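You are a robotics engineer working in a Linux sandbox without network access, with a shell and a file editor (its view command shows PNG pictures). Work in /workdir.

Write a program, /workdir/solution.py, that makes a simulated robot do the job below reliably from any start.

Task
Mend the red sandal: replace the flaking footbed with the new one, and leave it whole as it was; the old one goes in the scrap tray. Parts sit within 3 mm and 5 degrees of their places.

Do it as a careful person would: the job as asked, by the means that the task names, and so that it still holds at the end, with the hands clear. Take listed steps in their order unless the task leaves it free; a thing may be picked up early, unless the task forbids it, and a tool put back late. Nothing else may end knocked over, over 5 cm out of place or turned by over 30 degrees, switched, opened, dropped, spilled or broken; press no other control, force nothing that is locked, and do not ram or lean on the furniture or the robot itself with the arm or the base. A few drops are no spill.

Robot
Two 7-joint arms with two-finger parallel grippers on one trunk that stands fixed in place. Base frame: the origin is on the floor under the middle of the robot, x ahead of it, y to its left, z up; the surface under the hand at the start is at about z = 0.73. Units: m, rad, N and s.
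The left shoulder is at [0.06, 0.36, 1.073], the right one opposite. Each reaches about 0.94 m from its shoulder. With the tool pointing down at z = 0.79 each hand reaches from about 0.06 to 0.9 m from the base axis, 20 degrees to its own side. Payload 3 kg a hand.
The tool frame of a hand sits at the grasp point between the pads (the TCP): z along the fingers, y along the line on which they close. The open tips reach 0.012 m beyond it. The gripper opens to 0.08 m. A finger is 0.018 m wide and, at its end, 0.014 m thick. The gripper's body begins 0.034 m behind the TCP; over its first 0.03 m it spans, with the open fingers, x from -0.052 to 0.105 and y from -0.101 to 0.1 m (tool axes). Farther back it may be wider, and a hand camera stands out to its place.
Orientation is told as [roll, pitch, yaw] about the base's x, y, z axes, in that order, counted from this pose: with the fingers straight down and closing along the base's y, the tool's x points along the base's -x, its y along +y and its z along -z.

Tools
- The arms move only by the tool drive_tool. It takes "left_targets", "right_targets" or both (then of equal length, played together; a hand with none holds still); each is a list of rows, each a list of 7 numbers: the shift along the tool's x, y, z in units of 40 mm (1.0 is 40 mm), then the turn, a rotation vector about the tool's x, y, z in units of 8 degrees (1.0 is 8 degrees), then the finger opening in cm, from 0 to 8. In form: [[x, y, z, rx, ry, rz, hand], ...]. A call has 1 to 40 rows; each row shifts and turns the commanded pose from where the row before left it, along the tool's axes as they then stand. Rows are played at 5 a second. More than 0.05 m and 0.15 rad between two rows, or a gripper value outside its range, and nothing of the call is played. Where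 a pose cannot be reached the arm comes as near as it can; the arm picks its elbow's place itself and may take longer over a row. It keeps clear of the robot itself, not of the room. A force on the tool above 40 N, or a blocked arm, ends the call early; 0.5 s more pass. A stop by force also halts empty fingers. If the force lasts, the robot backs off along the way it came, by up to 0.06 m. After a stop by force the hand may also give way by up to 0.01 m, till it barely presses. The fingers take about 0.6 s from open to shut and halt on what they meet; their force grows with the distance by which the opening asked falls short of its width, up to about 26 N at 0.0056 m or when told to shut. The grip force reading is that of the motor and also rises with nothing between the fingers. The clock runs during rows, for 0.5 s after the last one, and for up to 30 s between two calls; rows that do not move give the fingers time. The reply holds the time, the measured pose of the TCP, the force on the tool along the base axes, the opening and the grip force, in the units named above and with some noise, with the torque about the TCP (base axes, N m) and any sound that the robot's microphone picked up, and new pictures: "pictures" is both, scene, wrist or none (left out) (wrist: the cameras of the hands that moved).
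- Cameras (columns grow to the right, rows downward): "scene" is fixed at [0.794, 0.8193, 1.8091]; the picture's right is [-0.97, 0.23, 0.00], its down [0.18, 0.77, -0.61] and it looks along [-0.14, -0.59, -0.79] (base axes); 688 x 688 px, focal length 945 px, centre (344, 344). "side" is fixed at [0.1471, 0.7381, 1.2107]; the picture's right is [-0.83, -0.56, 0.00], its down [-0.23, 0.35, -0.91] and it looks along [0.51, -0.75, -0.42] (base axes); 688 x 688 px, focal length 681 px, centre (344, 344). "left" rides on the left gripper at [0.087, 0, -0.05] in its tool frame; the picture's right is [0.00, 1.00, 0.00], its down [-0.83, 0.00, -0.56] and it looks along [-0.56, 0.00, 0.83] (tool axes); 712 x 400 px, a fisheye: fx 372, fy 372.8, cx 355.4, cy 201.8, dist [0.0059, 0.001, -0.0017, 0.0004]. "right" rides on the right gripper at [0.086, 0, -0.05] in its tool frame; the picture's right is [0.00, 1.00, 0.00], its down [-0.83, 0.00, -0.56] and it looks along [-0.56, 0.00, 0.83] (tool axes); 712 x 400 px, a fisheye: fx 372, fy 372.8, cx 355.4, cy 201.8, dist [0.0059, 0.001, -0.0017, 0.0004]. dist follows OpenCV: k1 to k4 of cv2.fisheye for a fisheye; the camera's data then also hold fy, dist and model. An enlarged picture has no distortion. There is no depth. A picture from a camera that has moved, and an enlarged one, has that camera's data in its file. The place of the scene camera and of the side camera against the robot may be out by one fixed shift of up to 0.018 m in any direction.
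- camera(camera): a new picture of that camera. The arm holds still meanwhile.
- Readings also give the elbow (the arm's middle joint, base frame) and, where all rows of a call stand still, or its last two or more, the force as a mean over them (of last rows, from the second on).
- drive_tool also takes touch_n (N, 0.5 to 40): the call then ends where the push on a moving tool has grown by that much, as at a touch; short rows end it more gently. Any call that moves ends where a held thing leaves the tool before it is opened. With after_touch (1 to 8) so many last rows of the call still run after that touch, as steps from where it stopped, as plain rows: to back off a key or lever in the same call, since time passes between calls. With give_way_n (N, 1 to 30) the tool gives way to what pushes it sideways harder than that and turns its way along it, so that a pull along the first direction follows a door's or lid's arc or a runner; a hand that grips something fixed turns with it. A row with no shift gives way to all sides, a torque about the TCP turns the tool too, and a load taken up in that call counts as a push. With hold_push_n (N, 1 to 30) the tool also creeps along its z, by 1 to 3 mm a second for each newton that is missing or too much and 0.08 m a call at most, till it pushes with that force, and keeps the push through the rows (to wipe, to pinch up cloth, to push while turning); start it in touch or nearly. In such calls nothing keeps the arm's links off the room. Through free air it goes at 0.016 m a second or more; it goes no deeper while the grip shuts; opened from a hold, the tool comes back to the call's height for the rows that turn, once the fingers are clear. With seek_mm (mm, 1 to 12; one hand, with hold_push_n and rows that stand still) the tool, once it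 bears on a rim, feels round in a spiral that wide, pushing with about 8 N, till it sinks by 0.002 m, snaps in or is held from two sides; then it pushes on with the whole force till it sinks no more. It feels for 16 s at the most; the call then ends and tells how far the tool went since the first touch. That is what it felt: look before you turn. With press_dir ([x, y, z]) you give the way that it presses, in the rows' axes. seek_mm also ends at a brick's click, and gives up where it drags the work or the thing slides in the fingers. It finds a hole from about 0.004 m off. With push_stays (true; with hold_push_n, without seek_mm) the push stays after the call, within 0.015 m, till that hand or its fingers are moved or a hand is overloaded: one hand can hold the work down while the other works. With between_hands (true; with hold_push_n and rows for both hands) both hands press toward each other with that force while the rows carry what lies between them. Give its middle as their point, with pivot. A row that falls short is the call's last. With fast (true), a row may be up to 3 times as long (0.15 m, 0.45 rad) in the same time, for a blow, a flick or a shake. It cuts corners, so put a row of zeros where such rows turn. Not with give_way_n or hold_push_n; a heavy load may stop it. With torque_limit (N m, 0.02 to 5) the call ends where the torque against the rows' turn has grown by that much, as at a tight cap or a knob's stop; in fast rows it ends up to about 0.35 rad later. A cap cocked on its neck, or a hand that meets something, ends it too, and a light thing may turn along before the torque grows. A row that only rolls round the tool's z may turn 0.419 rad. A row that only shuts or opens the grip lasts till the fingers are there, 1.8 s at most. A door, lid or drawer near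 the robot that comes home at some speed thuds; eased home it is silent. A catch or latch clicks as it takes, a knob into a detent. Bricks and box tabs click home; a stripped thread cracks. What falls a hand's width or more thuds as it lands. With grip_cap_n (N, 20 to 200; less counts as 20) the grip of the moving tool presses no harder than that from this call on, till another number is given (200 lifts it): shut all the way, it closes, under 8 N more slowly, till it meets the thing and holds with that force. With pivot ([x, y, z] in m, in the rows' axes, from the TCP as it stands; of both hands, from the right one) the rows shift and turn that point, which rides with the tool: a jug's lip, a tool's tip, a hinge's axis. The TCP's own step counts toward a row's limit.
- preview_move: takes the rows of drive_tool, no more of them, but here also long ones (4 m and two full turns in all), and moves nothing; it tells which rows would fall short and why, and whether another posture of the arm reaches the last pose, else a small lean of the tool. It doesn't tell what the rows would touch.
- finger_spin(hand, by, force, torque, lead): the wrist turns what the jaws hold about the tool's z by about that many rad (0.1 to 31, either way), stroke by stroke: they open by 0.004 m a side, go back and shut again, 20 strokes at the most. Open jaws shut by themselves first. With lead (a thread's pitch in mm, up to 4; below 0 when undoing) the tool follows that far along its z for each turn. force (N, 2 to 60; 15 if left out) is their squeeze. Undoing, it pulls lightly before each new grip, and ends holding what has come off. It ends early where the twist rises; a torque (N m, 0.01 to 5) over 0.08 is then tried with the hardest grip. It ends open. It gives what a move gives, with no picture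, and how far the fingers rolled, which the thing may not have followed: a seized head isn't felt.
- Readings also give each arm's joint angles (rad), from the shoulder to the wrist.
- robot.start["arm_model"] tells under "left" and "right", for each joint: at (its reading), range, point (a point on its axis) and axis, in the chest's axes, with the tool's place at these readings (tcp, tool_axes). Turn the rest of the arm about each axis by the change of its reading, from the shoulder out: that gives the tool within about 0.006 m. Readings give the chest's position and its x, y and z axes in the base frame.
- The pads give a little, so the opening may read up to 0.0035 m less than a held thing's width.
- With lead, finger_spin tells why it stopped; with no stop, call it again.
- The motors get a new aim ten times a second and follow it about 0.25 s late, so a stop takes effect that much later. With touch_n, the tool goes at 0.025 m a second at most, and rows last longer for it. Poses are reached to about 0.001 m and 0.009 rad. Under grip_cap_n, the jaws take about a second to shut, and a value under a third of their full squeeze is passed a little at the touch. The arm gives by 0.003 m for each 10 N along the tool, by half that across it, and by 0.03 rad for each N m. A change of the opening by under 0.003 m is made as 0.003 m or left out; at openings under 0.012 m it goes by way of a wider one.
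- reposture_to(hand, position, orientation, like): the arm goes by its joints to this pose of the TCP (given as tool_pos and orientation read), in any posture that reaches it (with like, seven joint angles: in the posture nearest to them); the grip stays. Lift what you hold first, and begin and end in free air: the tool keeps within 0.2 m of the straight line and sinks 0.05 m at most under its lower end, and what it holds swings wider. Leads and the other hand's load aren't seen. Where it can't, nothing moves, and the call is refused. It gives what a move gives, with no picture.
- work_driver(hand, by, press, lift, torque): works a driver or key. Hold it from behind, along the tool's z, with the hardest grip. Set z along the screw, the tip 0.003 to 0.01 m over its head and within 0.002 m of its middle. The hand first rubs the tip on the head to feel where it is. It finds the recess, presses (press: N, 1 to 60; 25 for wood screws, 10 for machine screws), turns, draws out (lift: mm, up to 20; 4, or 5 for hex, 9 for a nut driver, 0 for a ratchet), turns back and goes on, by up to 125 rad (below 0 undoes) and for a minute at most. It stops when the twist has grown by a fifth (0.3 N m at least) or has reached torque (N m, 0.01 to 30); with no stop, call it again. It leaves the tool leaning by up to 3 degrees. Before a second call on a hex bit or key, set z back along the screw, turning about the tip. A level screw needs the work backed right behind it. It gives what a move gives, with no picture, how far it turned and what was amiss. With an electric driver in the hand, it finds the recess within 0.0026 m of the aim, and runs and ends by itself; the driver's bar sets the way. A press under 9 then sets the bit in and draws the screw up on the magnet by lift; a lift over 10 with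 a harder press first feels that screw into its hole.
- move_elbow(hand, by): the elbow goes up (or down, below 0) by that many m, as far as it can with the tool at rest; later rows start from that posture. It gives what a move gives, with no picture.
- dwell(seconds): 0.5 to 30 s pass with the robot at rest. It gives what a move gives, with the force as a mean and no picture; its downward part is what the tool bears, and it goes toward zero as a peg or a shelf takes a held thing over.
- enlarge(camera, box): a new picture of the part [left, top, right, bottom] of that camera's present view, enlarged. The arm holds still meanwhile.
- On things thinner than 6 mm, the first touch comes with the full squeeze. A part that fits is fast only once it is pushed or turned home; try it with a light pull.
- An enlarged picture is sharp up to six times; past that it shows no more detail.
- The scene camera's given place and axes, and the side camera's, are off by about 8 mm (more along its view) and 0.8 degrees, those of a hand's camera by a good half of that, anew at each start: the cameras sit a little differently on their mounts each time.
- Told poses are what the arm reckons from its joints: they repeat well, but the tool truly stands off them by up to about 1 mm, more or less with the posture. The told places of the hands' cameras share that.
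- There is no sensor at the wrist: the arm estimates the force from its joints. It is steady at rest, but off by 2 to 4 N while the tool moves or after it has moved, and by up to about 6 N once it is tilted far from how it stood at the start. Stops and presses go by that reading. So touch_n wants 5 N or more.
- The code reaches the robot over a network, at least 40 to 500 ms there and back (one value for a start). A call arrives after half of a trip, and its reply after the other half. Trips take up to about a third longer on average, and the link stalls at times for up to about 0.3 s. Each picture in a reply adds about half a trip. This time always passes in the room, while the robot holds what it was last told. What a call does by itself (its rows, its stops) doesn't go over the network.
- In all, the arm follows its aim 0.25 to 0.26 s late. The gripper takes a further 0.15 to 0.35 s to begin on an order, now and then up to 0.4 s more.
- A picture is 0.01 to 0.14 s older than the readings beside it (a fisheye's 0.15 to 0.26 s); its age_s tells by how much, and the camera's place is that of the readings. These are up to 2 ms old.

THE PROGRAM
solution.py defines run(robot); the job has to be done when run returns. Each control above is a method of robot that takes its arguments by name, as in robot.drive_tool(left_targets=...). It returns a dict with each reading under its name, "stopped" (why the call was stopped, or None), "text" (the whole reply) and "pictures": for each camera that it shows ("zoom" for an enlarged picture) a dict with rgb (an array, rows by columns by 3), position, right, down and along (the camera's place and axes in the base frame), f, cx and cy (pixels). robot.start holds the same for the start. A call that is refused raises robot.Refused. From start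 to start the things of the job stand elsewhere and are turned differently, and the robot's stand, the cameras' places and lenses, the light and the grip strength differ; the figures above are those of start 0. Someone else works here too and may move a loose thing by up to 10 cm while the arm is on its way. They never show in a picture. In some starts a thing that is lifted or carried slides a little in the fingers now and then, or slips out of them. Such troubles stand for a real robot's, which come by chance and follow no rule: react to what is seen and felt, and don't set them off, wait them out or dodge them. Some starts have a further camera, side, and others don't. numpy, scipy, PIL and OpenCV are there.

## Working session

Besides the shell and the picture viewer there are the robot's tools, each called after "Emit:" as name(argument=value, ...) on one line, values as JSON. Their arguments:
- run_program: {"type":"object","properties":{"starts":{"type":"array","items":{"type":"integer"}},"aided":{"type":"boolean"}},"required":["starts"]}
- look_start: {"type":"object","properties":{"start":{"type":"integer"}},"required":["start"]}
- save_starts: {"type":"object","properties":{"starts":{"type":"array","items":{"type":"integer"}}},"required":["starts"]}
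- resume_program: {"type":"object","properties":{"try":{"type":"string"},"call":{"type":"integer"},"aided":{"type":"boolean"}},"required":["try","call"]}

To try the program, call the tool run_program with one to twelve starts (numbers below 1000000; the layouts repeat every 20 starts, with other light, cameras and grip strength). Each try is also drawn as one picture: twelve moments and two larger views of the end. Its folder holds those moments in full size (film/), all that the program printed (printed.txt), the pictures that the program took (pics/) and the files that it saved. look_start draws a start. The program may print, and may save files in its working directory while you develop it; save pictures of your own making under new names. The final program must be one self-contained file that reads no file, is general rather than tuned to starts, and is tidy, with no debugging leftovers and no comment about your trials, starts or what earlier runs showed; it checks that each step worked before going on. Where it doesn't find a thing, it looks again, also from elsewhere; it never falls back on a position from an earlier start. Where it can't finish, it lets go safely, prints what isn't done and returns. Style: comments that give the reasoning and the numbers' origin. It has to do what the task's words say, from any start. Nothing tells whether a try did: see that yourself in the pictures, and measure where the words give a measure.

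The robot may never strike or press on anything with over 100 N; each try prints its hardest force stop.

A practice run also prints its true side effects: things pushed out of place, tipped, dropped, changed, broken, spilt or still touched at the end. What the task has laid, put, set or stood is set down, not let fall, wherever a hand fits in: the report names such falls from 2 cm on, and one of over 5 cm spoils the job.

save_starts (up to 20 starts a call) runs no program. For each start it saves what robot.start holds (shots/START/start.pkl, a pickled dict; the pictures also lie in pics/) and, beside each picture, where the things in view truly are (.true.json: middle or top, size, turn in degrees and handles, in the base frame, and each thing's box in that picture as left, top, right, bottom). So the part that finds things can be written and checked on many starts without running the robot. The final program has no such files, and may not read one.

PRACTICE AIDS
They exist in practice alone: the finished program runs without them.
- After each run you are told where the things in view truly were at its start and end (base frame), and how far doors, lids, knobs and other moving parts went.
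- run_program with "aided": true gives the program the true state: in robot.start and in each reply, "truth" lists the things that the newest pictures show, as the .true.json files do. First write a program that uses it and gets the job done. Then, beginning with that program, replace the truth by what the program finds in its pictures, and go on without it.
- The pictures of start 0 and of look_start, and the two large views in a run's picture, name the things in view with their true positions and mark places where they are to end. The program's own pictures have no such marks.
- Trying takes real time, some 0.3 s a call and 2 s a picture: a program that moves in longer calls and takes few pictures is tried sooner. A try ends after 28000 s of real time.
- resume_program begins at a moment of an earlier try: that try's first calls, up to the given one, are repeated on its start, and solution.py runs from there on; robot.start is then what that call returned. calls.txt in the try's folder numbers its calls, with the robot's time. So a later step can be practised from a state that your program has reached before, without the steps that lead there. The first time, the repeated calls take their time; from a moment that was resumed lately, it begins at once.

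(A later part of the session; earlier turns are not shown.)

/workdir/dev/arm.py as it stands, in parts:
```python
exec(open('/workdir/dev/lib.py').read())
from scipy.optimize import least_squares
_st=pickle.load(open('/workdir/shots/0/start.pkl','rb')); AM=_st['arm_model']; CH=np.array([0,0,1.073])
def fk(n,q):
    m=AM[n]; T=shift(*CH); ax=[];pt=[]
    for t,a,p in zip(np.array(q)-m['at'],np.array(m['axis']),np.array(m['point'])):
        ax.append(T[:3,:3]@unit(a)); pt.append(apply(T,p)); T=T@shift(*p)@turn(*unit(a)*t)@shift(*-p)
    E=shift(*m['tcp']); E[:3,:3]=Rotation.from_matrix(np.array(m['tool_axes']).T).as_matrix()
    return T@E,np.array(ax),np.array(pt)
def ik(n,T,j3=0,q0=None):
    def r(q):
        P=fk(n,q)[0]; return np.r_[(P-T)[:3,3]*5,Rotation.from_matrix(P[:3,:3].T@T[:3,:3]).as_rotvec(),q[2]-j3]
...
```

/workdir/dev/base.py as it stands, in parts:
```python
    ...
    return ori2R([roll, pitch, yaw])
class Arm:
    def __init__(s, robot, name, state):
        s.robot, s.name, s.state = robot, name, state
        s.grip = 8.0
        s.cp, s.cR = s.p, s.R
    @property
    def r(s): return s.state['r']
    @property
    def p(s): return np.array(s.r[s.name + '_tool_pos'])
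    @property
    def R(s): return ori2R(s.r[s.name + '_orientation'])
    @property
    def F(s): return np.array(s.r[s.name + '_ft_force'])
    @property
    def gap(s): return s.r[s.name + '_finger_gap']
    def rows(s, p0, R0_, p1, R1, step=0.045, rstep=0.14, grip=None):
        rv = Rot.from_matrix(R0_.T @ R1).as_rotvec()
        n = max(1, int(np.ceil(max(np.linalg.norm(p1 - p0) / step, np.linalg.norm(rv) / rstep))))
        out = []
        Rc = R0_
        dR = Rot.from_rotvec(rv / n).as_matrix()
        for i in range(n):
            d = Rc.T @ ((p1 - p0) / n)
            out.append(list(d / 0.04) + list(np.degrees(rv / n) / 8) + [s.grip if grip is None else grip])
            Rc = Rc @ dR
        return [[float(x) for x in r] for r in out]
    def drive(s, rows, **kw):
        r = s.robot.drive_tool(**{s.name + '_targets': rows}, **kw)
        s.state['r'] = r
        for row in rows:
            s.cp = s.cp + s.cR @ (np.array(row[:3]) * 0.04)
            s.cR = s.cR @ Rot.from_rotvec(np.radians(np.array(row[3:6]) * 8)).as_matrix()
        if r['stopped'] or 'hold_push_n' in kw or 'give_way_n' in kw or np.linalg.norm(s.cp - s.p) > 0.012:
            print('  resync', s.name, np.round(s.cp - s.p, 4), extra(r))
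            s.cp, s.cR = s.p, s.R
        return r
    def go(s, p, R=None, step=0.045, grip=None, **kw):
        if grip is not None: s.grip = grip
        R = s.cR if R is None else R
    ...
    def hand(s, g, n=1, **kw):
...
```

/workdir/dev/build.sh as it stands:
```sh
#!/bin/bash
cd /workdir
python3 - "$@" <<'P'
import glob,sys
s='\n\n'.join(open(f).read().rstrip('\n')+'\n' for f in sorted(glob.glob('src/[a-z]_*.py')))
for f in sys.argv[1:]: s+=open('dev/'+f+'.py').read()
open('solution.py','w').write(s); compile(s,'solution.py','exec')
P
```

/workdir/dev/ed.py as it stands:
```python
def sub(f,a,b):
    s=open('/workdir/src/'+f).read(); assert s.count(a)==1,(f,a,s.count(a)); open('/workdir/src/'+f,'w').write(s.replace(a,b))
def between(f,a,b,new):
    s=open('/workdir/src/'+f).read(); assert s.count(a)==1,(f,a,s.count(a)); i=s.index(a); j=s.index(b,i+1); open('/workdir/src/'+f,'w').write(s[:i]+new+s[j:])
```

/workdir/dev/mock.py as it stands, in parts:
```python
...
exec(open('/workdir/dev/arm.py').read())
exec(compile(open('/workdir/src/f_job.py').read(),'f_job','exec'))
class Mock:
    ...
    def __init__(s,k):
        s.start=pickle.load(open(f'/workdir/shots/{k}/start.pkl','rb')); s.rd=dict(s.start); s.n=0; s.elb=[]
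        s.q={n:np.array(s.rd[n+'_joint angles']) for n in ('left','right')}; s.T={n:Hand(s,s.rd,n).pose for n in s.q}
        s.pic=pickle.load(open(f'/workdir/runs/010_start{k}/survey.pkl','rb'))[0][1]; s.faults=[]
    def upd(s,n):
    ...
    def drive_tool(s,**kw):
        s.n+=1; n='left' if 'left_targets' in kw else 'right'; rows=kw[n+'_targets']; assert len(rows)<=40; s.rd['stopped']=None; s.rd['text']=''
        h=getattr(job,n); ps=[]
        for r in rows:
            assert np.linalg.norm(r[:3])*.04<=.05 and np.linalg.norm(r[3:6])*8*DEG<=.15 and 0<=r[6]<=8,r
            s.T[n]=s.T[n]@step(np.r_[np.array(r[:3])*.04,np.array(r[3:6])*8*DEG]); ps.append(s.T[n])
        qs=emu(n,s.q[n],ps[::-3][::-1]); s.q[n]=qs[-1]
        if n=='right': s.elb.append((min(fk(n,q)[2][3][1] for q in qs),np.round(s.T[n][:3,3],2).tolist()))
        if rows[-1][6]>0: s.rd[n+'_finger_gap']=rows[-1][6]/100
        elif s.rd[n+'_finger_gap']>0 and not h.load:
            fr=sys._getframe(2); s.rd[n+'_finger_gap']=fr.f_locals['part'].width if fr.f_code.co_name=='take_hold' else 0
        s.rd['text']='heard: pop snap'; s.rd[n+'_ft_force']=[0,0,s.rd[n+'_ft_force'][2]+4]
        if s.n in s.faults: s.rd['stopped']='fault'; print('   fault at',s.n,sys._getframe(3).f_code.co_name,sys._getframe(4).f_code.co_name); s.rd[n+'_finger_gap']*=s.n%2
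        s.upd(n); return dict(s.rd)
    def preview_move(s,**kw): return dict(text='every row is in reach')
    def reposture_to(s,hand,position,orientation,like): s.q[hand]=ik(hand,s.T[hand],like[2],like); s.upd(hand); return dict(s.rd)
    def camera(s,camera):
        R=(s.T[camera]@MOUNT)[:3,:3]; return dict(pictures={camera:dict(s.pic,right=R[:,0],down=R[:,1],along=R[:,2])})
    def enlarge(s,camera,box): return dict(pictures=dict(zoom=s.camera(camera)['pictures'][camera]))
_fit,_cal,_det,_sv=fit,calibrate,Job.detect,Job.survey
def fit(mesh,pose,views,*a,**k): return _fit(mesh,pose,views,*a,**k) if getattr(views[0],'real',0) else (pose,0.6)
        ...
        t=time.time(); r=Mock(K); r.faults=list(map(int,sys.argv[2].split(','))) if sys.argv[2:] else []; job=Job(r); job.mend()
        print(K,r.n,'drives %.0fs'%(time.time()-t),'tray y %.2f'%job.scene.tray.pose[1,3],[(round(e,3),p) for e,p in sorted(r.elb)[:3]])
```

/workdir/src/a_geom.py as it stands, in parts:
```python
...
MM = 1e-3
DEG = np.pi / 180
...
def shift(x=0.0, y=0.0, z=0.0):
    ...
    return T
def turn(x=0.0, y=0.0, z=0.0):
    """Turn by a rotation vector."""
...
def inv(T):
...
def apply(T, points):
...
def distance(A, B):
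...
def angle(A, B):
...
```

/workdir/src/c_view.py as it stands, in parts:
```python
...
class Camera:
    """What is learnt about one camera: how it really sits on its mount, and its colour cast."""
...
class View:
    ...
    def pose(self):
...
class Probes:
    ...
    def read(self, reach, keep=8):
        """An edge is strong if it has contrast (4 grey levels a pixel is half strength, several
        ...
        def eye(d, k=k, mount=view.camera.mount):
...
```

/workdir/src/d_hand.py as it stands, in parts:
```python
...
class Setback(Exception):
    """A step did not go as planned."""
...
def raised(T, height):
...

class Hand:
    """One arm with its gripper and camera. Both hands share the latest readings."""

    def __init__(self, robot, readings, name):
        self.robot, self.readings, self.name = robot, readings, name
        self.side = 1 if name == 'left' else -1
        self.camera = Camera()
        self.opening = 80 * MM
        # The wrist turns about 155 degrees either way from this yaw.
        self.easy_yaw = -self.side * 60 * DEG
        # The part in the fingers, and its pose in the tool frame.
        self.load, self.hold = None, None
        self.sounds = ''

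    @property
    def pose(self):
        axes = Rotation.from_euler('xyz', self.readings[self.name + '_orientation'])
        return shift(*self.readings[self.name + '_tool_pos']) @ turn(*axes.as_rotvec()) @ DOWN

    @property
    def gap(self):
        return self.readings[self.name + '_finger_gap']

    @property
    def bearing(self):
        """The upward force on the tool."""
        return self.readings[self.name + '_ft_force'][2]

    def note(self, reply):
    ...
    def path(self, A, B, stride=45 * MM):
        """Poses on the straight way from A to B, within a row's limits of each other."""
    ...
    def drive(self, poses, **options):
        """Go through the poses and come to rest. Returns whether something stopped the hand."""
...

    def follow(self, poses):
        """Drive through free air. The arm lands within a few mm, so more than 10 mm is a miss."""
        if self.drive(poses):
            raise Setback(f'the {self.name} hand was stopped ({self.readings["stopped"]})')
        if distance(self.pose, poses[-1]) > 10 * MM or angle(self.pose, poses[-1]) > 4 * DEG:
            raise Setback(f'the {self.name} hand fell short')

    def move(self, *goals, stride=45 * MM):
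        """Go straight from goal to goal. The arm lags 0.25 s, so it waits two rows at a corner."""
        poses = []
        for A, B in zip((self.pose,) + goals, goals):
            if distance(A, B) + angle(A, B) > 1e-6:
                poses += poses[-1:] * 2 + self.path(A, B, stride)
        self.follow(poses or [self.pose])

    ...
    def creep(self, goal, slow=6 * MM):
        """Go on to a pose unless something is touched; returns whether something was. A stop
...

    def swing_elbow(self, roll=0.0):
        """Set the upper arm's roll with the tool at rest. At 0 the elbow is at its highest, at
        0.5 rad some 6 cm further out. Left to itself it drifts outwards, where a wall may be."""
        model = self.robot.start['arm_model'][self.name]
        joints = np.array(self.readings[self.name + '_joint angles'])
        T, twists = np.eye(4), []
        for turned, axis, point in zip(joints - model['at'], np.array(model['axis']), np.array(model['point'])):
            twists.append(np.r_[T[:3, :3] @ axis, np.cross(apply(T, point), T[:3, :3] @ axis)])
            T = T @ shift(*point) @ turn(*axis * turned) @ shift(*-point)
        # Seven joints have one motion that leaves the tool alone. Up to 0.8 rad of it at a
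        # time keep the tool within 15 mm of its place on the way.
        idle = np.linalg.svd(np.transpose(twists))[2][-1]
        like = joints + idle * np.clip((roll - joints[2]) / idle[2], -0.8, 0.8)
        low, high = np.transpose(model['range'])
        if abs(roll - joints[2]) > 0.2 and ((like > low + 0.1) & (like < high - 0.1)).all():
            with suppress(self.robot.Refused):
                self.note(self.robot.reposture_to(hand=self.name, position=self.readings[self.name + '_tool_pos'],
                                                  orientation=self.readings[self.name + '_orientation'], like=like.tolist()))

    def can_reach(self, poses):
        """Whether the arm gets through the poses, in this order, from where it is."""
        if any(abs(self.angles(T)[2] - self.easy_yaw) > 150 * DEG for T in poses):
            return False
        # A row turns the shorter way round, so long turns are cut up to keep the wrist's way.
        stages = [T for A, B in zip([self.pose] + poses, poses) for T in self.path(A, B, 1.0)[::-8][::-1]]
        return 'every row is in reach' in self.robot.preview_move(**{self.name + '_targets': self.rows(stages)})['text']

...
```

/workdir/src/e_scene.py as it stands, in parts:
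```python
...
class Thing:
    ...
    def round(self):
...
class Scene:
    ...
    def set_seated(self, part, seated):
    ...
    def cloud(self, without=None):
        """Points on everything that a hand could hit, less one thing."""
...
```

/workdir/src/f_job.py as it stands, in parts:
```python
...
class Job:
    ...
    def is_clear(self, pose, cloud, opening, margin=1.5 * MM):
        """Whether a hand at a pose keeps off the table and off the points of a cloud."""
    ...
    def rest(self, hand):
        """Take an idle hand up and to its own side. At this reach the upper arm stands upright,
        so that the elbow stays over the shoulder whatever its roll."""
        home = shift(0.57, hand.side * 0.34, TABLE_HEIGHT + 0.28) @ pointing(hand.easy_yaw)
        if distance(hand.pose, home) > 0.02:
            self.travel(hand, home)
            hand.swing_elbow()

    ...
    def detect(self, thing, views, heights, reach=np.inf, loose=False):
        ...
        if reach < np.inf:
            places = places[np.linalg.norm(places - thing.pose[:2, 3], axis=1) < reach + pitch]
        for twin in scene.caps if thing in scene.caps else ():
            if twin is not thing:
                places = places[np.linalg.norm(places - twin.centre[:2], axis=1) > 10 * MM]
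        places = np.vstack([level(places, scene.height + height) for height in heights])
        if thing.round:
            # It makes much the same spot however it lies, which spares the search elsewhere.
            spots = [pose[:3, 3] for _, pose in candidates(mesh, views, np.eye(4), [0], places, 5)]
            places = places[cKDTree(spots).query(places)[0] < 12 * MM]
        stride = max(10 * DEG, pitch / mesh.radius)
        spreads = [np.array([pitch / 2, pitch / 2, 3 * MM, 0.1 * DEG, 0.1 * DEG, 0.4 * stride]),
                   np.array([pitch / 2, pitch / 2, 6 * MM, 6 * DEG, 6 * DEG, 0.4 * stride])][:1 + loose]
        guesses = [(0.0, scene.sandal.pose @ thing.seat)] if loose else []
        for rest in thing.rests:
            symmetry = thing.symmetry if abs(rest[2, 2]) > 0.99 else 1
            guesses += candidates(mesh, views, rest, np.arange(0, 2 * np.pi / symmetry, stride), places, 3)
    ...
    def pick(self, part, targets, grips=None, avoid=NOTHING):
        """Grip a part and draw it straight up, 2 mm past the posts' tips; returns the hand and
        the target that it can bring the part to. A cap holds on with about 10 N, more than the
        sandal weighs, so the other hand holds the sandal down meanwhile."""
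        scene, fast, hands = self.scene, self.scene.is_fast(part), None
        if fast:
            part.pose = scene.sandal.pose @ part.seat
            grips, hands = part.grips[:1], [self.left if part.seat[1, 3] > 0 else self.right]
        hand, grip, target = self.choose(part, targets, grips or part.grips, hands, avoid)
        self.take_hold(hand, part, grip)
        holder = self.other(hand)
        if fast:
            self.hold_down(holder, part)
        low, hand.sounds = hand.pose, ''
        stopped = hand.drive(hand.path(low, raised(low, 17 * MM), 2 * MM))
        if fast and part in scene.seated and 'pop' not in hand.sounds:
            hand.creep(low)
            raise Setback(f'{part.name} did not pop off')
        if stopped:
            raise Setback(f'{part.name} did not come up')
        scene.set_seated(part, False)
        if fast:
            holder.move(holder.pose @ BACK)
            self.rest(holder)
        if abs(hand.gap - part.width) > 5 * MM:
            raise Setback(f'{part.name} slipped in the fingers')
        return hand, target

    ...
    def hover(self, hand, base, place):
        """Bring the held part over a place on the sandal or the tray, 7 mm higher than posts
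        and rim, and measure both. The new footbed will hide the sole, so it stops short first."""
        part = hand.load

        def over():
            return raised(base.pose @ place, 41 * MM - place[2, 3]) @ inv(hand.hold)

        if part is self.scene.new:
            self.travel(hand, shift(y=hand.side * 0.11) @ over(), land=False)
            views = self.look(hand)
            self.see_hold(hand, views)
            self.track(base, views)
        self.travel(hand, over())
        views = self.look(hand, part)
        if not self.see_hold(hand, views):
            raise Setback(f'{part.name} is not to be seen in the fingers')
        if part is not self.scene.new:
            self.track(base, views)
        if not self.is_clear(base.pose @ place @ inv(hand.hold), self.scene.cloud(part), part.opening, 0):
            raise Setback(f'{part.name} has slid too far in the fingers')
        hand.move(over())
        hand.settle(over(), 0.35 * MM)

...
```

```bash
cd /workdir; cat dev/x1.py; cat runs/015_start30/printed.txt | cut -c1-400 | head -30; cat runs/016_start30/printed.txt | cut -c1-400 | head -30;  cat runs/017_start29/printed.txt | cut -c1-400 | head -40
```

```text
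import pickle
def run(robot):
    rd = dict(robot.start); L, R = Hand(robot, rd, 'left'), Hand(robot, rd, 'right'); log = []
    def st(tag, h=None):
        h = h or R
        log.append((tag, h.name, h.pose, rd[h.name+'_joint angles'], rd[h.name+'_elbow']))
        print(tag, np.round(h.pose[:3,3],3).tolist(), np.round(h.angles(h.pose)/DEG).tolist(), rd[h.name+'_joint angles'], rd[h.name+'_elbow'], rd['clock'], [l[:200] for l in rd['text'].split('\n') if not l.startswith(('left', 'right_', 'right joints', 'chest', 'clock'))])
    st('start')
    def go(T):
        R.drive(R.path(R.pose, T)); st('move')
    P = lambda x, y, z, yaw, tilt=0: shift(x, y, z) @ pointing(yaw*DEG, tilt*DEG)
    for x, y, e in ((0.82, 0.18, 70), (0.62, 0.32, 85), (0.40, 0.24, 85)): go(aimed([x, -y, 0.73], 0, e*DEG, 0.42))
    for T in (P(.5,-.26,1.0,0), P(.5,-.26,1.0,60), P(.5,-.26,1.0,120), P(.5,-.26,1.0,60), P(.5,0,.9,60), P(.5,0,.9,-60), P(.5,0,.9,60), P(.5,0,.9,180), P(.5,-.06,.9,90,18), P(.5,-.06,.9,90,35), P(.5,-.26,1.0,60), P(.5,0,.9,0), P(.6,-.3,.9,0)): go(T)
    rd.update(robot.move_elbow(hand='right', by=0.1)); st('up')
    rd.update(robot.move_elbow(hand='right', by=-0.005)); st('down')
    rd.update(robot.move_elbow(hand='right', by=0.1)); st('up')
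    go(P(.55,-.06,.9,90,18))
    for d in (-0.3, 0.3, 0.3, -0.3):
        q = np.array(rd['right_joint angles']) + d * np.array([1, 0, -1, 0, 0, 0, 0])
        try: rd.update(robot.reposture_to(hand='right', position=list(rd['right_tool_pos']), orientation=list(rd['right_orientation']), like=q.tolist())); st('repost %s' % d)
        except robot.Refused as e: print('refused', e)
    rd.update(robot.move_elbow(hand='right', by=0.1)); st('up')
    rd.update(robot.move_elbow(hand='right', by=-0.01)); st('down')
    pickle.dump((log, robot.start['arm_model'], robot.start['chest position']), open('log.pkl', 'wb'))
start [([0.557, 0.072, 0.773], [0.316, 0.592, 0.202, 2.154, 0.562, 0.312, -1.665], [0.2859, 0.2679, 1.29]), ([0.381, -0.341, 1.01], [-0.297, -0.693, 0.372, 2.84, 0.288, 0.981, -1.218], [-0.0681, -0.2899, 1.365])]
  tilt 28 [(-25, 2, [('2', 'the arm would meet the other arm', '0.008', '0.0')]), (0, 2, 'every row is in reach'), (25, 3, 'every row is in reach')]
  tilt 35 [(-25, 2, 'every row is in reach'), (0, 3, 'every row is in reach'), (25, 3, 'every row is in reach')]
  tilt 42 [(-25, 2, 'every row is in reach'), (0, 3, 'every row is in reach'), (25, 3, 'every row is in reach')]
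near [([0.557, 0.071, 0.773], [0.316, 0.592, 0.204, 2.154, 0.562, 0.312, -1.665], [0.2859, 0.2679, 1.29]), ([0.555, -0.097, 0.834], [-0.044, 0.463, 0.475, 2.238, 0.977, 0.436, -2.096], [0.2679, -0.331, 1.3232])]
  tilt 28 [(-25, 2, [('2', 'the arm would meet the other arm', '0.008', '0.0')]), (0, 2, 'every row is in reach'), (25, 2, 'every row is in reach')]
  tilt 35 [(-25, 2, 'every row is in reach'), (0, 2, 'every row is in reach'), (25, 2, 'every row is in reach')]
  tilt 42 [(-25, 2, 'every row is in reach'), (0, 2, 'every row is in reach'), (25, 2, 'every row is in reach')]
['clock: 162.6']
elbow left -0.02 [([0.556, 0.071, 0.773], [-0.079, 0.677, 0.525, 2.182, -0.103, 0.257, -1.185], [0.316, 0.3389, 1.2748]), ([0.554, -0.097, 0.834], [-0.045, 0.463, 0.476, 2.238, 0.979, 0.435, -2.098], [0.2679, -0.331, 1.3232])]
  tilt 28 [(-25, 2, 'every row is in reach'), (0, 2, 'every row is in reach'), (25, 2, 'every row is in reach')]
  tilt 35 [(-25, 2, 'every row is in reach'), (0, 2, 'every row is in reach'), (25, 2, 'every row is in reach')]
  tilt 42 [(-25, 2, 'every row is in reach'), (0, 2, 'every row is in reach'), (25, 2, 'every row is in reach')]
['clock: 166.9']
elbow left -0.03 [([0.556, 0.071, 0.773], [-0.319, 0.801, 0.716, 2.149, -0.618, 0.326, -0.817], [0.334, 0.3932, 1.248]), ([0.555, -0.097, 0.834], [-0.045, 0.463, 0.476, 2.238, 0.979, 0.435, -2.098], [0.2679, -0.331, 1.3232])]
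  tilt 28 [(-25, 2, 'every row is in reach'), (0, 2, 'every row is in reach'), (25, 2, 'every row is in reach')]
  tilt 35 [(-25, 2, 'every row is in reach'), (0, 2, 'every row is in reach'), (25, 2, 'every row is in reach')]
  tilt 42 [(-25, 2, 'every row is in reach'), (0, 2, 'every row is in reach'), (25, 2, 'every row is in reach')]
['clock: 171.1', 'right hand out of reach, approached as far as the arm can: row 1']
elbow right 0.05 [([0.556, 0.071, 0.773], [-0.319, 0.801, 0.716, 2.15, -0.616, 0.325, -0.819], [0.334, 0.3932, 1.248]), ([0.555, -0.097, 0.834], [0.257, 0.422, 0.168, 2.218, 1.14, 0.541, -2.185], [0.2538, -0.295, 1.3282])]
  tilt 28 [(-25, 2, 'every row is in reach'), (0, 2, 'every row is in reach'), (25, 2, 'every row is in reach')]
  tilt 35 [(-25, 2, 'every row is in reach'), (0, 2, 'every row is in reach'), (25, 2, 'every row is in reach')]
  tilt 42 [(-25, 2, 'every row is in reach'), (0, 2, 'every row is in reach'), (25, 2, 'every row is in reach')]
['clock: 175.7', 'left hand out of reach, approached as far as the arm can: row 1']
elbow left 0.1 [([0.556, 0.071, 0.773], [0.077, 0.63, 0.408, 2.178, 0.22, 0.264, -1.426], [0.3042, 0.308, 1.284]), ([0.555, -0.097, 0.834], [0.255, 0.422, 0.169, 2.218, 1.138, 0.539, -2.183], [0.2538, -0.295, 1.3282])]
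  tilt 28 [(-25, 2, 'every row is in reach'), (0, 2, 'every row is in reach'), (25, 2, 'every row is in reach')]
  tilt 35 [(-25, 2, 'every row is in reach'), (0, 2, 'every row is in reach'), (25, 2, 'every row is in reach')]
  tilt 42 [(-25, 2, 'every row is in reach'), (0, 2, 'every row is in reach'), (25, 2, 'every row is in reach')]
start [([0.5565, 0.0714, 0.7727], [0.0, -18.0, -93.0], [0.318, 0.592, 0.202, 2.154, 0.562, 0.312, -1.663], [0.286, 0.268, 1.2899]), ([0.5531, 0.0004, 0.817], [-1.0, -35.0, 88.0], [0.764, 0.553, -0.18, 2.058, 1.401, 0.567, -2.147], [0.2401, -0.208, 1.2989])]
   down10 right hand would fall short: row 1 (row 1: the arm would meet the other arm; short by 0.01 m and 0.0 rad; another posture of the arm reaches the last pose)
   down 8x every row is in reach
   in 20 right hand would fall short: row 1 (row 1: the arm would meet the other arm; short by 0.02 m and 0.0 rad; another posture of the arm reaches the last pose)
   in 50 right hand would fall short: row 1 (row 1: the arm would meet the other arm; short by 0.05 m and 0.0 rad; another posture of the arm reaches the last pose)
   in 10x right hand would fall short: row 1, 2, 3, 4, 5, 6, 7, 8, 9, 10 (row 1: the arm would meet the other arm; short by 0.004 m and 0.0 rad; another posture of the arm reaches the last pose)
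['clock: 163.1']
elbow left -0.015 [([0.5562, 0.0707, 0.7729], [0.0, -18.0, -93.0], [-0.007, 0.653, 0.473, 2.183, 0.044, 0.255, -1.293], [0.3112, 0.324, 1.2791]), ([0.5531, 0.0005, 0.817], [-1.0, -35.0, 88.0], [0.764, 0.553, -0.18, 2.058, 1.401, 0.567, -2.147], [0.2401, -0.208, 1.2989])]
   down10 every row is in reach
   down 8x every row is in reach
   in 20 every row is in reach
   in 50 every row is in reach
   in 10x every row is in reach
['clock: 165.7', "right joints allow a turn about the tool's z of: [4.189, -1.571]"]
down 2 [([0.5562, 0.0709, 0.7729], [0.0, -18.0, -92.0], [-0.007, 0.653, 0.473, 2.183, 0.045, 0.255, -1.293], [0.3112, 0.324, 1.2791]), ([0.5532, 0.0007, 0.8148], [-1.0, -35.0, 88.0], [0.763, 0.559, -0.178, 2.054, 1.405, 0.565, -2.15], [0.2409, -0.207, 1.298])]
['clock: 167.2']
elbow right -0.015 [([0.5563, 0.0711, 0.7729], [0.0, -18.0, -92.0], [-0.007, 0.653, 0.473, 2.183, 0.045, 0.255, -1.295], [0.3112, 0.324, 1.2791]), ([0.5532, 0.0007, 0.8143], [-1.0, -35.0, 88.0], [1.084, 0.627, -0.532, 2.049, 1.552, 0.731, -2.171], [0.2112, -0.1649, 1.2868])]
   down10 every row is in reach
   down 8x every row is in reach
   in 20 every row is in reach
   in 50 every row is in reach
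   in 10x every row is in reach
['clock: 169.9', "right joints allow a turn about the tool's z of: [4.189, -1.396]"]
down 2 [([0.5563, 0.0711, 0.7729], [0.0, -18.0, -93.0], [-0.007, 0.653, 0.473, 2.183, 0.045, 0.255, -1.295], [0.3112, 0.324, 1.2791]), ([0.5532, 0.0003, 0.8123], [-1.0, -35.0, 88.0], [1.08, 0.632, -0.529, 2.047, 1.555, 0.731, -2.175], [0.212, -0.1638, 1.2859])]
start [0.539, -0.202, 1.039] [0.0, -0.0, 0.0] [0.223, -0.093, 0.093, 2.264, 0.01, 0.97, 0.311] [0.1101, -0.3411, 1.395] 0.0 []
move [0.748, -0.18, 1.054] [-0.0, 14.0, 0.0] [0.204, 0.798, 0.066, 0.88, 0.012, 1.703, 0.257] [0.3371, -0.297, 1.2351] 2.1 []
move [0.634, -0.32, 1.064] [0.0, 29.0, 0.0] [0.038, 0.44, 0.024, 1.436, 0.023, 1.777, 0.059] [0.2692, -0.3499, 1.324] 4.3 []
move [0.415, -0.24, 1.063] [0.0, 29.0, 0.0] [0.136, -0.201, 0.115, 2.274, 0.141, 1.566, 0.204] [0.0759, -0.348, 1.3989] 6.5 []
move [0.5, -0.26, 1.0] [-0.0, 0.0, -0.0] [0.105, -0.194, 0.12, 2.484, 0.026, 0.852, 0.211] [0.0791, -0.3479, 1.399] 8.2 []
move [0.5, -0.26, 1.0] [-0.0, 0.0, 60.0] [0.201, -0.192, 0.023, 2.487, 0.002, 0.846, -0.829] [0.08, -0.354, 1.3989] 10.8 []
move [0.5, -0.26, 1.0] [0.0, -0.0, 120.0] [0.297, -0.192, -0.073, 2.484, -0.012, 0.85, -1.862] [0.081, -0.36, 1.3991] 13.4 []
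move [0.5, -0.26, 1.0] [-0.0, -0.0, 60.0] [0.199, -0.195, 0.024, 2.489, 0.002, 0.845, -0.822] [0.079, -0.3541, 1.399] 16.1 []
move [0.5, -0.0, 0.9] [0.0, 0.0, 60.0] [0.447, 0.311, 0.239, 2.147, -0.11, 0.696, -0.286] [0.2081, -0.2681, 1.349] 19.2 []
move [0.5, 0.0, 0.9] [0.0, 0.0, -60.0] [0.731, 0.3, -0.045, 2.154, 0.023, 0.682, 1.712] [0.1911, -0.2481, 1.3511] 23.9 []
move [0.5, 0.0, 0.9] [0.0, 0.0, 60.0] [0.433, 0.314, 0.257, 2.142, -0.122, 0.707, -0.276] [0.209, -0.2681, 1.349] 27.9 []
move [0.5, -0.0, 0.9] [-0.0, 0.0, 180.0] [0.15, 0.351, 0.541, 2.145, -0.274, 0.709, -2.267] [0.2259, -0.292, 1.346] 32.1 []
move [0.5, -0.06, 0.9] [-0.0, -18.0, 90.0] [0.068, 0.204, 0.501, 2.388, 0.4, 0.435, -1.363] [0.1923, -0.311, 1.368] 35.9 []
move [0.499, -0.059, 0.9] [0.0, -35.0, 90.0] [-0.164, 0.244, 0.712, 2.389, 0.993, 0.445, -1.951] [0.204, -0.3291, 1.3652] 37.5 []
move [0.5, -0.261, 1.0] [0.0, -0.0, 60.0] [-0.335, -0.227, 0.552, 2.484, 0.161, 0.857, -0.944] [0.072, -0.318, 1.397] 40.5 []
move [0.5, 0.001, 0.899] [-0.0, -0.0, 0.0] [0.023, 0.389, 0.674, 2.138, -0.367, 0.73, 0.939] [0.238, -0.3041, 1.3409] 43.1 []
move [0.6, -0.3, 0.9] [-0.0, -0.0, 0.0] [-0.456, 0.284, 0.564, 2.239, -0.244, 0.674, 0.281] [0.2192, -0.389, 1.357] 45.9 []
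up [0.6, -0.3, 0.9] [-0.0, -0.0, 0.0] [-0.456, 0.284, 0.564, 2.239, -0.244, 0.674, 0.281] [0.2192, -0.389, 1.357] 47.0 ['right hand out of reach, approached as far as the arm can: row 1']
down [0.6, -0.3, 0.9] [-0.0, -0.0, 0.0] [-0.456, 0.284, 0.564, 2.239, -0.244, 0.674, 0.281] [0.2192, -0.389, 1.357] 48.1 []
up [0.6, -0.3, 0.9] [-0.0, -0.0, 0.0] [-0.456, 0.284, 0.564, 2.239, -0.244, 0.674, 0.281] [0.2192, -0.389, 1.357] 49.3 ['right hand out of reach, approached as far as the arm can: row 1']
move [0.551, -0.061, 0.901] [0.0, -18.0, 90.0] [-0.538, 0.543, 1.025, 2.231, -0.346, 0.508, -0.892] [0.2679, -0.4019, 1.3222] 53.0 []
repost -0.3 [0.551, -0.061, 0.901] [0.0, -18.0, 90.0] [-0.637, 0.651, 1.122, 2.215, -0.557, 0.555, -0.745] [0.2809, -0.431, 1.3029] 54.3 []
repost 0.3 [0.551, -0.062, 0.901] [0.0, -18.0, 90.0] [-0.553, 0.559, 1.038, 2.229, -0.375, 0.511, -0.871] [0.27, -0.4059, 1.3189] 55.5 []
repost 0.3 [0.551, -0.062, 0.9] [0.0, -18.0, 90.0] [-0.452, 0.478, 0.942, 2.238, -0.195, 0.485, -0.995] [0.2588, -0.382, 1.3311] 56.8 []
repost -0.3 [0.551, -0.063, 0.9] [0.0, -18.0, 90.0] [-0.552, 0.555, 1.035, 2.231, -0.374, 0.51, -0.873] [0.2691, -0.4061, 1.3192] 58.0 []
up [0.55, -0.061, 0.9] [0.0, -18.0, 90.0] [-0.253, 0.382, 0.756, 2.243, 0.059, 0.476, -1.176] [0.2418, -0.3492, 1.344] 59.5 ['right hand out of reach, approached as far as the arm can: row 1']
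down [0.551, -0.062, 0.9] [0.0, -18.0, 90.0] [-0.365, 0.429, 0.86, 2.243, -0.075, 0.478, -1.08] [0.251, -0.366, 1.338] 60.8 []
```

```bash
cd /workdir; cp -r src /tmp/src_018; cat > dev/x2.py <<'E'

def run(robot):
    rd = dict(robot.start); L, R = Hand(robot, rd, 'left'), Hand(robot, rd, 'right'); L.opening = R.opening = 0
    print(rd['left_ft_force'], rd['right_ft_force'], 'arm_model' in rd)
    p = R.pose
    for k in range(16):
        R.drive([raised(R.pose, 0.6 * MM)])
        print(k, round((R.pose[2,3]-p[2,3])*1000, 1), rd['left_tool_pos'], rd['left_ft_force'], rd['left_moment'], rd['right_ft_force'], R.sounds, rd['stopped'])
        if 'pop' in R.sounds: break
E
dev/build.sh x2
```

```text
(no output)
```

Emit:
resume_program(try="018_start46", call=115)

```text
start 46: the program ran to its end; ended at 188 s after 3 calls; force stops 0; side effects: rs toe strap is still touched; rs cap2 is still touched; picture: runs/019_start46/film.png
truly, at the start (base frame, m): red sandal sole middle [0.502, 0.025, 0.747], turned -95.0 degrees; new footbed middle [0.622, 0.34, 0.748], turned 0.0 degrees; heel pad middle [0.51, 0.114, 0.757], turned -95.0 degrees; toe strap middle [0.498, -0.03, 0.775], turned -95.0 degrees; ankle strap middle [0.509, 0.102, 0.786], turned -95.0 degrees; brass cap middle [0.44, -0.025, 0.763], turned -95.0 degrees; brass cap middle [0.556, -0.035, 0.763], turned -95.0 degrees; brass cap middle [0.459, 0.089, 0.763], turned -95.0 degrees; brass cap middle [0.556, 0.08, 0.763], turned -95.0 degrees; flaking footbed middle [0.502, 0.025, 0.751], turned -95.0 degrees; scrap tray top [0.613, -0.249, 0.734], turned -101.0 degrees; scrap tray middle [0.613, -0.249, 0.745], turned -101.0 degrees; leaflet middle [0.875, 0.112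, 0.863], turned -85.0 degrees
truly, at the end (base frame, m): red sandal sole middle [0.501, 0.0, 0.747], turned -2.0 degrees; new footbed middle [0.622, 0.34, 0.748], turned 0.0 degrees; heel pad middle [0.411, 0.005, 0.757], turned -6.0 degrees; toe strap middle [0.555, -0.002, 0.775], turned -2.0 degrees; ankle strap middle [0.423, 0.004, 0.786], turned -2.0 degrees; brass cap middle [0.553, -0.06, 0.763], turned -2.0 degrees; brass cap middle [0.55, 0.105, 0.736], turned -2.0 degrees; brass cap middle [0.439, -0.047, 0.765], turned -2.0 degrees; brass cap middle [0.4, 0.076, 0.736], turned -2.0 degrees; flaking footbed middle [0.501, 0.001, 0.751], turned -2.0 degrees; scrap tray top [0.613, -0.249, 0.734], turned -101.0 degrees; scrap tray middle [0.613, -0.249, 0.745], turned -101.0 degrees; leaflet middle [0.875, 0.112, 0.863], turned -85.0 degrees
[-5.1, 0.1, 13.8] [1.2, -1.2, 0.3] True
0 0.0 [0.548, -0.009, 0.8097] [-4.7, -0.2, 13.5] [0.3, -0.16, 0.08] [1.9, -0.9, 0.5]  None
1 0.0 [0.548, -0.009, 0.8097] [-4.9, -0.1, 13.2] [0.3, -0.15, 0.11] [0.2, -2.1, 0.3]  None
2 1.9 [0.5481, -0.0089, 0.8097] [-4.5, -0.1, 12.8] [0.31, -0.19, 0.09] [0.5, 0.1, -0.8] heard: pop None
```

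```bash
cd /workdir; cat > /tmp/e.py <<'E'
exec(open('/workdir/dev/ed.py').read())
sub('d_hand.py','''class Hand:
    """One arm with its gripper and camera. Both hands share the latest readings."""
''','''class Arm:
    """The chain of seven joints, as the robot describes it, in the chest's frame."""

    def __init__(self, model):
        self.at, self.axes, self.points = (np.array(model[key]) for key in ('at', 'axis', 'point'))
        self.limits = np.transpose(model['range'])
        self.tool = shift(*model['tcp']) @ turn(*Rotation.from_matrix(np.transpose(model['tool_axes'])).as_rotvec())

    def chain(self, joints):
        """The tool's pose, and each joint's axis and a point on it; the fourth is the elbow."""
        T, axes, points = np.eye(4), [], []
        for turned, axis, point in zip(joints - self.at, self.axes, self.points):
            axes.append(T[:3, :3] @ axis)
            points.append(apply(T, point))
            T = T @ shift(*point) @ turn(*axis * turned) @ shift(*-point)
        return T @ self.tool, np.array(axes), np.array(points)

    def solve(self, joints, goal, free=1):
        """The least change of the free joints that takes the tool to a pose nearby.
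        With all of them free, that is also how the arm itself follows a row."""
        for _ in range(3):
            T, axes, points = self.chain(joints)
            miss = np.r_[(goal - T)[:3, 3], Rotation.from_matrix(goal[:3, :3] @ T[:3, :3].T).as_rotvec()]
            slopes = np.c_[np.cross(axes, T[:3, 3] - points), axes].T * free
            joints = joints + np.linalg.pinv(slopes, 0.01) @ miss
        return joints


class Hand:
    """One arm with its gripper and camera. Both hands share the latest readings."""
''')
sub('d_hand.py','''        self.camera = Camera()
''','''        self.arm, self.camera = Arm(robot.start['arm_model'][name]), Camera()
''')
sub('d_hand.py','''    @property
    def gap(self):''','''    @property
    def joints(self):
        return np.array(self.readings[self.name + '_joint angles'])

    @property
    def gap(self):''')
between('d_hand.py','    def follow(self, poses):','    def move(self','''    def until_elbow_strays(self, poses):
        """How many of the poses the arm passes before its upper arm has rolled too far. The
        elbow is to stay within 15 mm of its shoulder's width, since a wall may stand beside the
        table, and past 0.7 rad of roll a quarter turn of the hand can fling it out by 0.1 m."""
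        joints = self.joints
        offset = self.arm.chain(joints)[0] @ inv(self.pose)
        for count, T in enumerate(poses):
            joints = self.arm.solve(joints, offset @ T)
            wide = self.side * self.arm.chain(joints)[2][3, 1] > 0.375
            if count > 2 and abs(joints[2]) > (0.15 if wide else 0.7):
                return count
        return len(poses)

    def follow(self, poses):
        """Drive through free air. The arm lands within a few mm, so more than 10 mm is a miss."""
        while poses:
            count = self.until_elbow_strays(poses)
            if self.drive(poses[:count]):
                raise Setback(f'the {self.name} hand was stopped ({self.readings["stopped"]})')
            if distance(self.pose, poses[count - 1]) > 10 * MM or angle(self.pose, poses[count - 1]) > 4 * DEG:
                raise Setback(f'the {self.name} hand fell short')
            if poses[count:]:
                self.swing_elbow()
            poses = poses[count - 1:] if poses[count:] else []

''')
between('d_hand.py','    def swing_elbow(self','    def can_reach','''    def swing_elbow(self, roll=0.0):
        """Set the upper arm's roll, the third joint, with the tool at rest. At 0 the elbow is at
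        its highest, at 0.5 rad some 6 cm further out. The arm goes by its joints; in stages of
        0.3 rad that keeps the tool within 3 mm of its place."""
        like, place = self.joints, self.readings[self.name + '_tool_pos']
        orientation, goal = self.readings[self.name + '_orientation'], self.arm.chain(like)[0]
        stages = int(np.ceil((abs(roll - like[2]) - 0.1) / 0.3))
        for stage in np.linspace(like[2], roll, stages + 1)[1:]:
            like = self.arm.solve(np.r_[like[:2], stage, like[3:]], goal, free=np.arange(7) != 2)
            if (like < self.arm.limits[0] + 0.1).any() or (like > self.arm.limits[1] - 0.1).any():
                return
            try:
                self.note(self.robot.reposture_to(hand=self.name, position=place, orientation=orientation, like=like.tolist()))
            except self.robot.Refused:
                return

''')
sub('f_job.py','''        """Take an idle hand up and to its own side. At this reach the upper arm stands upright,
        so that the elbow stays over the shoulder whatever its roll."""''','''        """Take an idle hand up and to its own side, straight ahead of its shoulder."""''')
sub('f_job.py',"np.eye(4), [0], places, 5)","np.eye(4), np.zeros(1), places, 5)")
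sub('f_job.py','''        if not self.is_clear(base.pose @ place @ inv(hand.hold), self.scene.cloud(part), part.opening, 0):''',
'''        # Fingertips that come 2 mm too deep at the very end only stop the hand that much early.
        if not self.is_clear(raised(base.pose @ place @ inv(hand.hold), 2 * MM), self.scene.cloud(part), part.opening, 0):''')
sub('f_job.py','''        stopped = hand.drive(hand.path(low, raised(low, 17 * MM), 2 * MM))
        if fast and part in scene.seated and 'pop' not in hand.sounds:
            hand.creep(low)
            raise Setback(f'{part.name} did not pop off')
        if stopped:
            raise Setback(f'{part.name} did not come up')
        scene.set_seated(part, False)
''','''        if fast:
            # The sandal levers the pull threefold onto the holder, which may just trip the 40 N stop.
            hand.drive(hand.path(low, raised(low, 8 * MM), 1.2 * MM))
            if part in scene.seated and 'pop' not in hand.sounds:
                hand.creep(low)
                raise Setback(f'{part.name} did not pop off')
        if hand.drive(hand.path(hand.pose, raised(low, 17 * MM), 2 * MM)):
            raise Setback(f'{part.name} did not come up')
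        scene.set_seated(part, False)
''')
E
python3 /tmp/e.py
python3 - <<'E'
s=open('/workdir/dev/mock.py').read()
s=s.replace("def reposture_to(s,hand,position,orientation,like): s.q[hand]=ik(hand,s.T[hand],like[2],like); s.upd(hand); return dict(s.rd)",
"""def reposture_to(s,hand,position,orientation,like):
        q0=s.q[hand]; s.q[hand]=q=ik(hand,s.T[hand],like[2],like); s.upd(hand); P,_,pt=fk(hand,(q+q0)/2)
        s.dev.append((round(distance(P,s.T[hand])*1000,1),round(abs(q-q0).max(),2),round(abs(q-like).max(),2),sys._getframe(2).f_code.co_name,sys._getframe(4).f_code.co_name))
        if hand=='right': s.elb.append((min(pt[3][1],fk(hand,q)[2][3][1]),'repost'))
        return dict(s.rd)""").replace("s.n=0; s.elb=[]","s.n=0; s.elb=[]; s.dev=[]").replace("ps[::-3][::-1]","ps[::-2][::-1]")
s=s.replace("sorted(r.elb)[:3]])","sorted(r.elb,key=lambda e:e[0])[:3]],len(r.dev),'reposts',sum(d[3]=='follow' for d in r.dev),sorted(r.dev)[-3:])")
open('/workdir/dev/mock.py','w').write(s)
E
nproc; for k in 0,1,2 3,4,5 6,7,8 9,10,11; do OMP_NUM_THREADS=1 python3 dev/mock.py $k > /tmp/mock_$k.txt 2>&1 & done; wait; cat /tmp/mock_*,*,*.txt | sed 's/np.float64//g' | cut -c1-420
```

```text
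2
Done.
0 237 drives 53s tray y -0.20 [((-0.365), [0.57, -0.34, 1.01]), ((-0.364), [0.57, -0.34, 1.01]), ((-0.363), 'repost')] 41 reposts 3 [((3.9), (0.35), (0.0), 'take_hold', 'set_aside'), ((4.2), (0.3), (0.0), 'take_hold', 'turn_to_work'), ((4.9), (0.37), (0.0), 'take_hold', 'set_aside')]
Done.
1 239 drives 48s tray y -0.38 [((-0.399), [0.59, -0.37, 0.88]), ((-0.389), 'repost'), ((-0.381), [0.62, -0.38, 0.77])] 46 reposts 6 [((3.6), (0.33), (0.0), 'take_hold', 'put_on'), ((6.9), (0.46), (0.05), 'follow', 'let_go'), ((6.9), (0.46), (0.05), 'follow', 'let_go')]
Done.
2 237 drives 43s tray y -0.23 [((-0.365), [0.57, -0.34, 1.01]), ((-0.363), 'repost'), ((-0.362), [0.57, -0.34, 1.01])] 40 reposts 2 [((3.2), (0.3), (0.0), 'take_hold', 'put_on'), ((6.7), (0.45), (0.04), 'follow', 'let_go'), ((7.2), (0.38), (0.0), 'take_hold', 'turn_to_work')]
Done.
3 239 drives 54s tray y -0.25 [((-0.372), [0.57, -0.34, 1.01]), ((-0.364), [0.57, -0.34, 1.01]), ((-0.362), 'repost')] 42 reposts 4 [((4.2), (0.33), (0.0), 'take_hold', 'put_back'), ((7.3), (0.48), (0.15), 'follow', 'let_go'), ((7.3), (0.48), (0.15), 'follow', 'let_go')]
Done.
4 240 drives 48s tray y -0.36 [((-0.369), [0.57, -0.34, 1.01]), ((-0.366), [0.65, -0.36, 0.75]), ((-0.366), [0.65, -0.36, 0.75])] 49 reposts 4 [((6.7), (0.35), (0.0), 'take_hold', 'turn_to_work'), ((7.2), (0.47), (0.1), 'follow', 'let_go'), ((7.2), (0.47), (0.1), 'follow', 'let_go')]
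Done.
5 238 drives 40s tray y -0.32 [((-0.362), [0.57, -0.34, 1.01]), ((-0.361), [0.57, -0.34, 1.01]), ((-0.36), [0.57, -0.34, 1.01])] 34 reposts 0 [((2.8), (0.23), (0.0), 'take_hold', 'put_on'), ((3.6), (0.28), (0.0), 'take_hold', 'turn_to_work'), ((3.9), (0.27), (0.0), 'take_hold', 'put_on')]
Done.
6 238 drives 45s tray y -0.25 [((-0.366), [0.57, -0.34, 1.01]), ((-0.364), [0.57, -0.34, 1.01]), ((-0.363), 'repost')] 45 reposts 4 [((3.3), (0.31), (0.0), 'take_hold', 'put_on'), ((7.0), (0.46), (0.07), 'follow', 'let_go'), ((7.0), (0.46), (0.07), 'follow', 'let_go')]
Done.
7 241 drives 47s tray y -0.37 [((-0.364), [0.57, -0.34, 1.01]), ((-0.364), [0.54, -0.38, 0.75]), ((-0.364), [0.54, -0.38, 0.75])] 48 reposts 10 [((7.3), (0.48), (0.13), 'follow', 'let_go'), ((7.3), (0.48), (0.13), 'follow', 'let_go'), ((9.1), (1.06), (0.24), 'follow', 'travel')]
Done.
8 237 drives 45s tray y -0.22 [((-0.366), [0.57, -0.34, 1.01]), ((-0.363), [0.57, -0.34, 1.01]), ((-0.362), [0.41, -0.24, 1.06])] 32 reposts 0 [((3.3), (0.38), (0.0), 'look_around', 'insist'), ((3.4), (0.33), (0.0), 'take_hold', 'put_on'), ((4.9), (0.3), (0.0), 'take_hold', 'put_on')]
Done.
9 237 drives 52s tray y -0.33 [((-0.364), [0.57, -0.34, 1.01]), ((-0.362), 'repost'), ((-0.359), [0.57, -0.34, 1.01])] 40 reposts 4 [((3.9), (0.32), (0.0), 'take_hold', 'put_back'), ((6.9), (0.46), (0.05), 'follow', 'let_go'), ((6.9), (0.46), (0.05), 'follow', 'let_go')]
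Done.
10 239 drives 41s tray y -0.22 [((-0.37), [0.57, -0.34, 1.01]), ((-0.363), [0.57, -0.34, 1.01]), ((-0.361), 'repost')] 37 reposts 2 [((2.4), (0.25), (0.0), 'take_hold', 'set_aside'), ((3.3), (0.33), (0.0), 'take_hold', 'put_on'), ((4.2), (0.29), (0.0), 'take_hold', 'put_on')]
Done.
11 239 drives 50s tray y -0.31 [((-0.364), [0.57, -0.34, 1.01]), ((-0.362), 'repost'), ((-0.36), [0.57, -0.34, 1.01])] 46 reposts 7 [((3.5), (0.34), (0.0), 'take_hold', 'put_on'), ((6.7), (0.45), (0.04), 'follow', 'let_go'), ((6.8), (0.45), (0.04), 'follow', 'let_go')]
```

```bash
cd /workdir; cat > /tmp/e.py <<'E'
exec(open('/workdir/dev/ed.py').read())
between('d_hand.py','    def until_elbow_strays','    def follow','''    def until_elbow_strays(self, poses):
        """How many of the poses the arm passes till its upper arm has rolled too far. The elbow
        is to keep within 15 mm of the shoulder's width, since a wall may stand beside the table;
        and past 0.7 rad of roll it gets hard to bring back."""
        joints = self.joints
        offset, most = self.arm.chain(joints)[0] @ inv(self.pose), max(0.7, abs(joints[2]) + 0.15)
        for count, T in enumerate(poses, 1):
            joints = self.arm.solve(joints, offset @ T)
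            wide = self.side * self.arm.chain(joints)[2][3, 1] > 0.375
            if abs(joints[2]) > (0.2 if wide else most):
                break
        return count

''')
between('d_hand.py','    def follow(self, poses):','    def move(self','''    def follow(self, poses):
        """Drive through free air. The arm lands within a few mm, so more than 10 mm is a miss."""
        while poses:
            count = self.until_elbow_strays(poses)
            goal = poses[count - 1]
            if self.drive(poses[:count]):
                raise Setback(f'the {self.name} hand was stopped ({self.readings["stopped"]})')
            if distance(self.pose, goal) > 10 * MM or angle(self.pose, goal) > 4 * DEG:
                raise Setback(f'the {self.name} hand fell short')
            poses = poses[count:]
            if poses:
                self.swing_elbow()
                poses = self.path(self.pose, poses[0]) + poses[1:]

''')
between('d_hand.py','    def swing_elbow(self','    def can_reach','''    def swing_elbow(self, roll=0.0):
        """Set the upper arm's roll, the third joint, with the tool at rest. At 0 the elbow is at
        its highest, at 0.5 rad some 6 cm further out. The arm goes by its joints; in stages of
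        about 0.3 rad that keeps the tool within 4 mm of its place."""
        place = {'position': self.readings[self.name + '_tool_pos'], 'orientation': self.readings[self.name + '_orientation']}
        like, goal = self.joints, self.arm.chain(self.joints)[0]
        for stage in np.linspace(like[2], roll, int(abs(roll - like[2]) / 0.03) + 2):
            like = self.arm.solve(np.r_[like[:2], stage, like[3:]], goal, free=np.arange(7) != 2)
            if (like < self.arm.limits[0] + 0.1).any() or (like > self.arm.limits[1] - 0.1).any():
                return
            if abs(like - self.joints).max() > (0.15 if stage == roll else 0.28):
                try:
                    self.note(self.robot.reposture_to(hand=self.name, like=like.tolist(), **place))
                except self.robot.Refused:
                    return

''')
E
python3 /tmp/e.py; for k in 0,1,2,3 7,4,9,11; do OMP_NUM_THREADS=1 python3 dev/mock.py $k > /tmp/mock2_$k.txt 2>&1 & done; wait; cat /tmp/mock2_*.txt | sed 's/np.float64//g' | cut -c1-420
```

```text
Done.
0 236 drives 24s tray y -0.20 [((-0.364), [0.57, -0.34, 1.01]), ((-0.363), [0.57, -0.34, 1.01]), ((-0.362), 'repost')] 32 reposts 0 [((3.0), (0.28), (0.0), 'take_hold', 'set_aside'), ((4.2), (0.3), (0.0), 'take_hold', 'turn_to_work'), ((4.7), (0.28), (0.0), 'take_hold', 'put_on')]
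Done.
1 237 drives 23s tray y -0.38 [((-0.39), [0.59, -0.37, 0.86]), ((-0.376), 'repost'), ((-0.374), [0.62, -0.38, 0.77])] 33 reposts 1 [((2.9), (0.29), (0.0), 'take_hold', 'turn_to_work'), ((3.0), (0.28), (0.0), 'take_hold', 'put_on'), ((3.3), (0.31), (0.0), 'take_hold', 'put_on')]
Done.
2 236 drives 22s tray y -0.23 [((-0.365), [0.57, -0.34, 1.01]), ((-0.363), 'repost'), ((-0.361), [0.57, -0.34, 1.01])] 31 reposts 0 [((3.2), (0.3), (0.0), 'take_hold', 'put_on'), ((4.2), (0.28), (0.0), 'take_hold', 'put_on'), ((4.4), (0.29), (0.0), 'take_hold', 'turn_to_work')]
Done.
3 237 drives 22s tray y -0.25 [((-0.372), [0.57, -0.34, 1.01]), ((-0.362), [0.57, -0.34, 1.01]), ((-0.36), 'repost')] 27 reposts 0 [((3.0), (0.29), (0.0), 'look_around', 'insist'), ((3.5), (0.3), (0.0), 'take_hold', 'put_back'), ((3.5), (0.31), (0.0), 'take_hold', 'put_on')]
Done.
7 238 drives 25s tray y -0.37 [((-0.368), [0.57, -0.34, 1.01]), ((-0.365), 'repost'), ((-0.364), [0.54, -0.38, 0.75])] 38 reposts 8 [((3.2), (0.31), (0.0), 'look_around', 'insist'), ((3.3), (0.24), (0.0), 'take_hold', 'put_on'), ((3.6), (0.31), (0.0), 'take_hold', 'put_on')]
Done.
4 238 drives 24s tray y -0.36 [((-0.364), [0.57, -0.34, 1.01]), ((-0.363), [0.57, -0.34, 1.01]), ((-0.362), 'repost')] 39 reposts 0 [((3.4), (0.31), (0.0), 'take_hold', 'put_on'), ((4.6), (0.28), (0.0), 'take_hold', 'put_on'), ((5.1), (0.3), (0.0), 'take_hold', 'turn_to_work')]
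Done.
9 235 drives 23s tray y -0.33 [((-0.362), [0.57, -0.34, 1.01]), ((-0.362), [0.57, -0.34, 1.01]), ((-0.361), 'repost')] 25 reposts 0 [((3.0), (0.31), (0.0), 'take_hold', 'put_on'), ((3.3), (0.29), (0.0), 'take_hold', 'put_back'), ((3.4), (0.28), (0.0), 'take_hold', 'put_on')]
Done.
11 237 drives 21s tray y -0.31 [((-0.363), [0.57, -0.34, 1.01]), ((-0.361), 'repost'), ((-0.361), [0.57, -0.34, 1.01])] 32 reposts 3 [((2.5), (0.21), (0.0), 'take_hold', 'put_on'), ((2.9), (0.31), (0.0), 'take_hold', 'put_on'), ((3.6), (0.28), (0.0), 'take_hold', 'put_on')]
```

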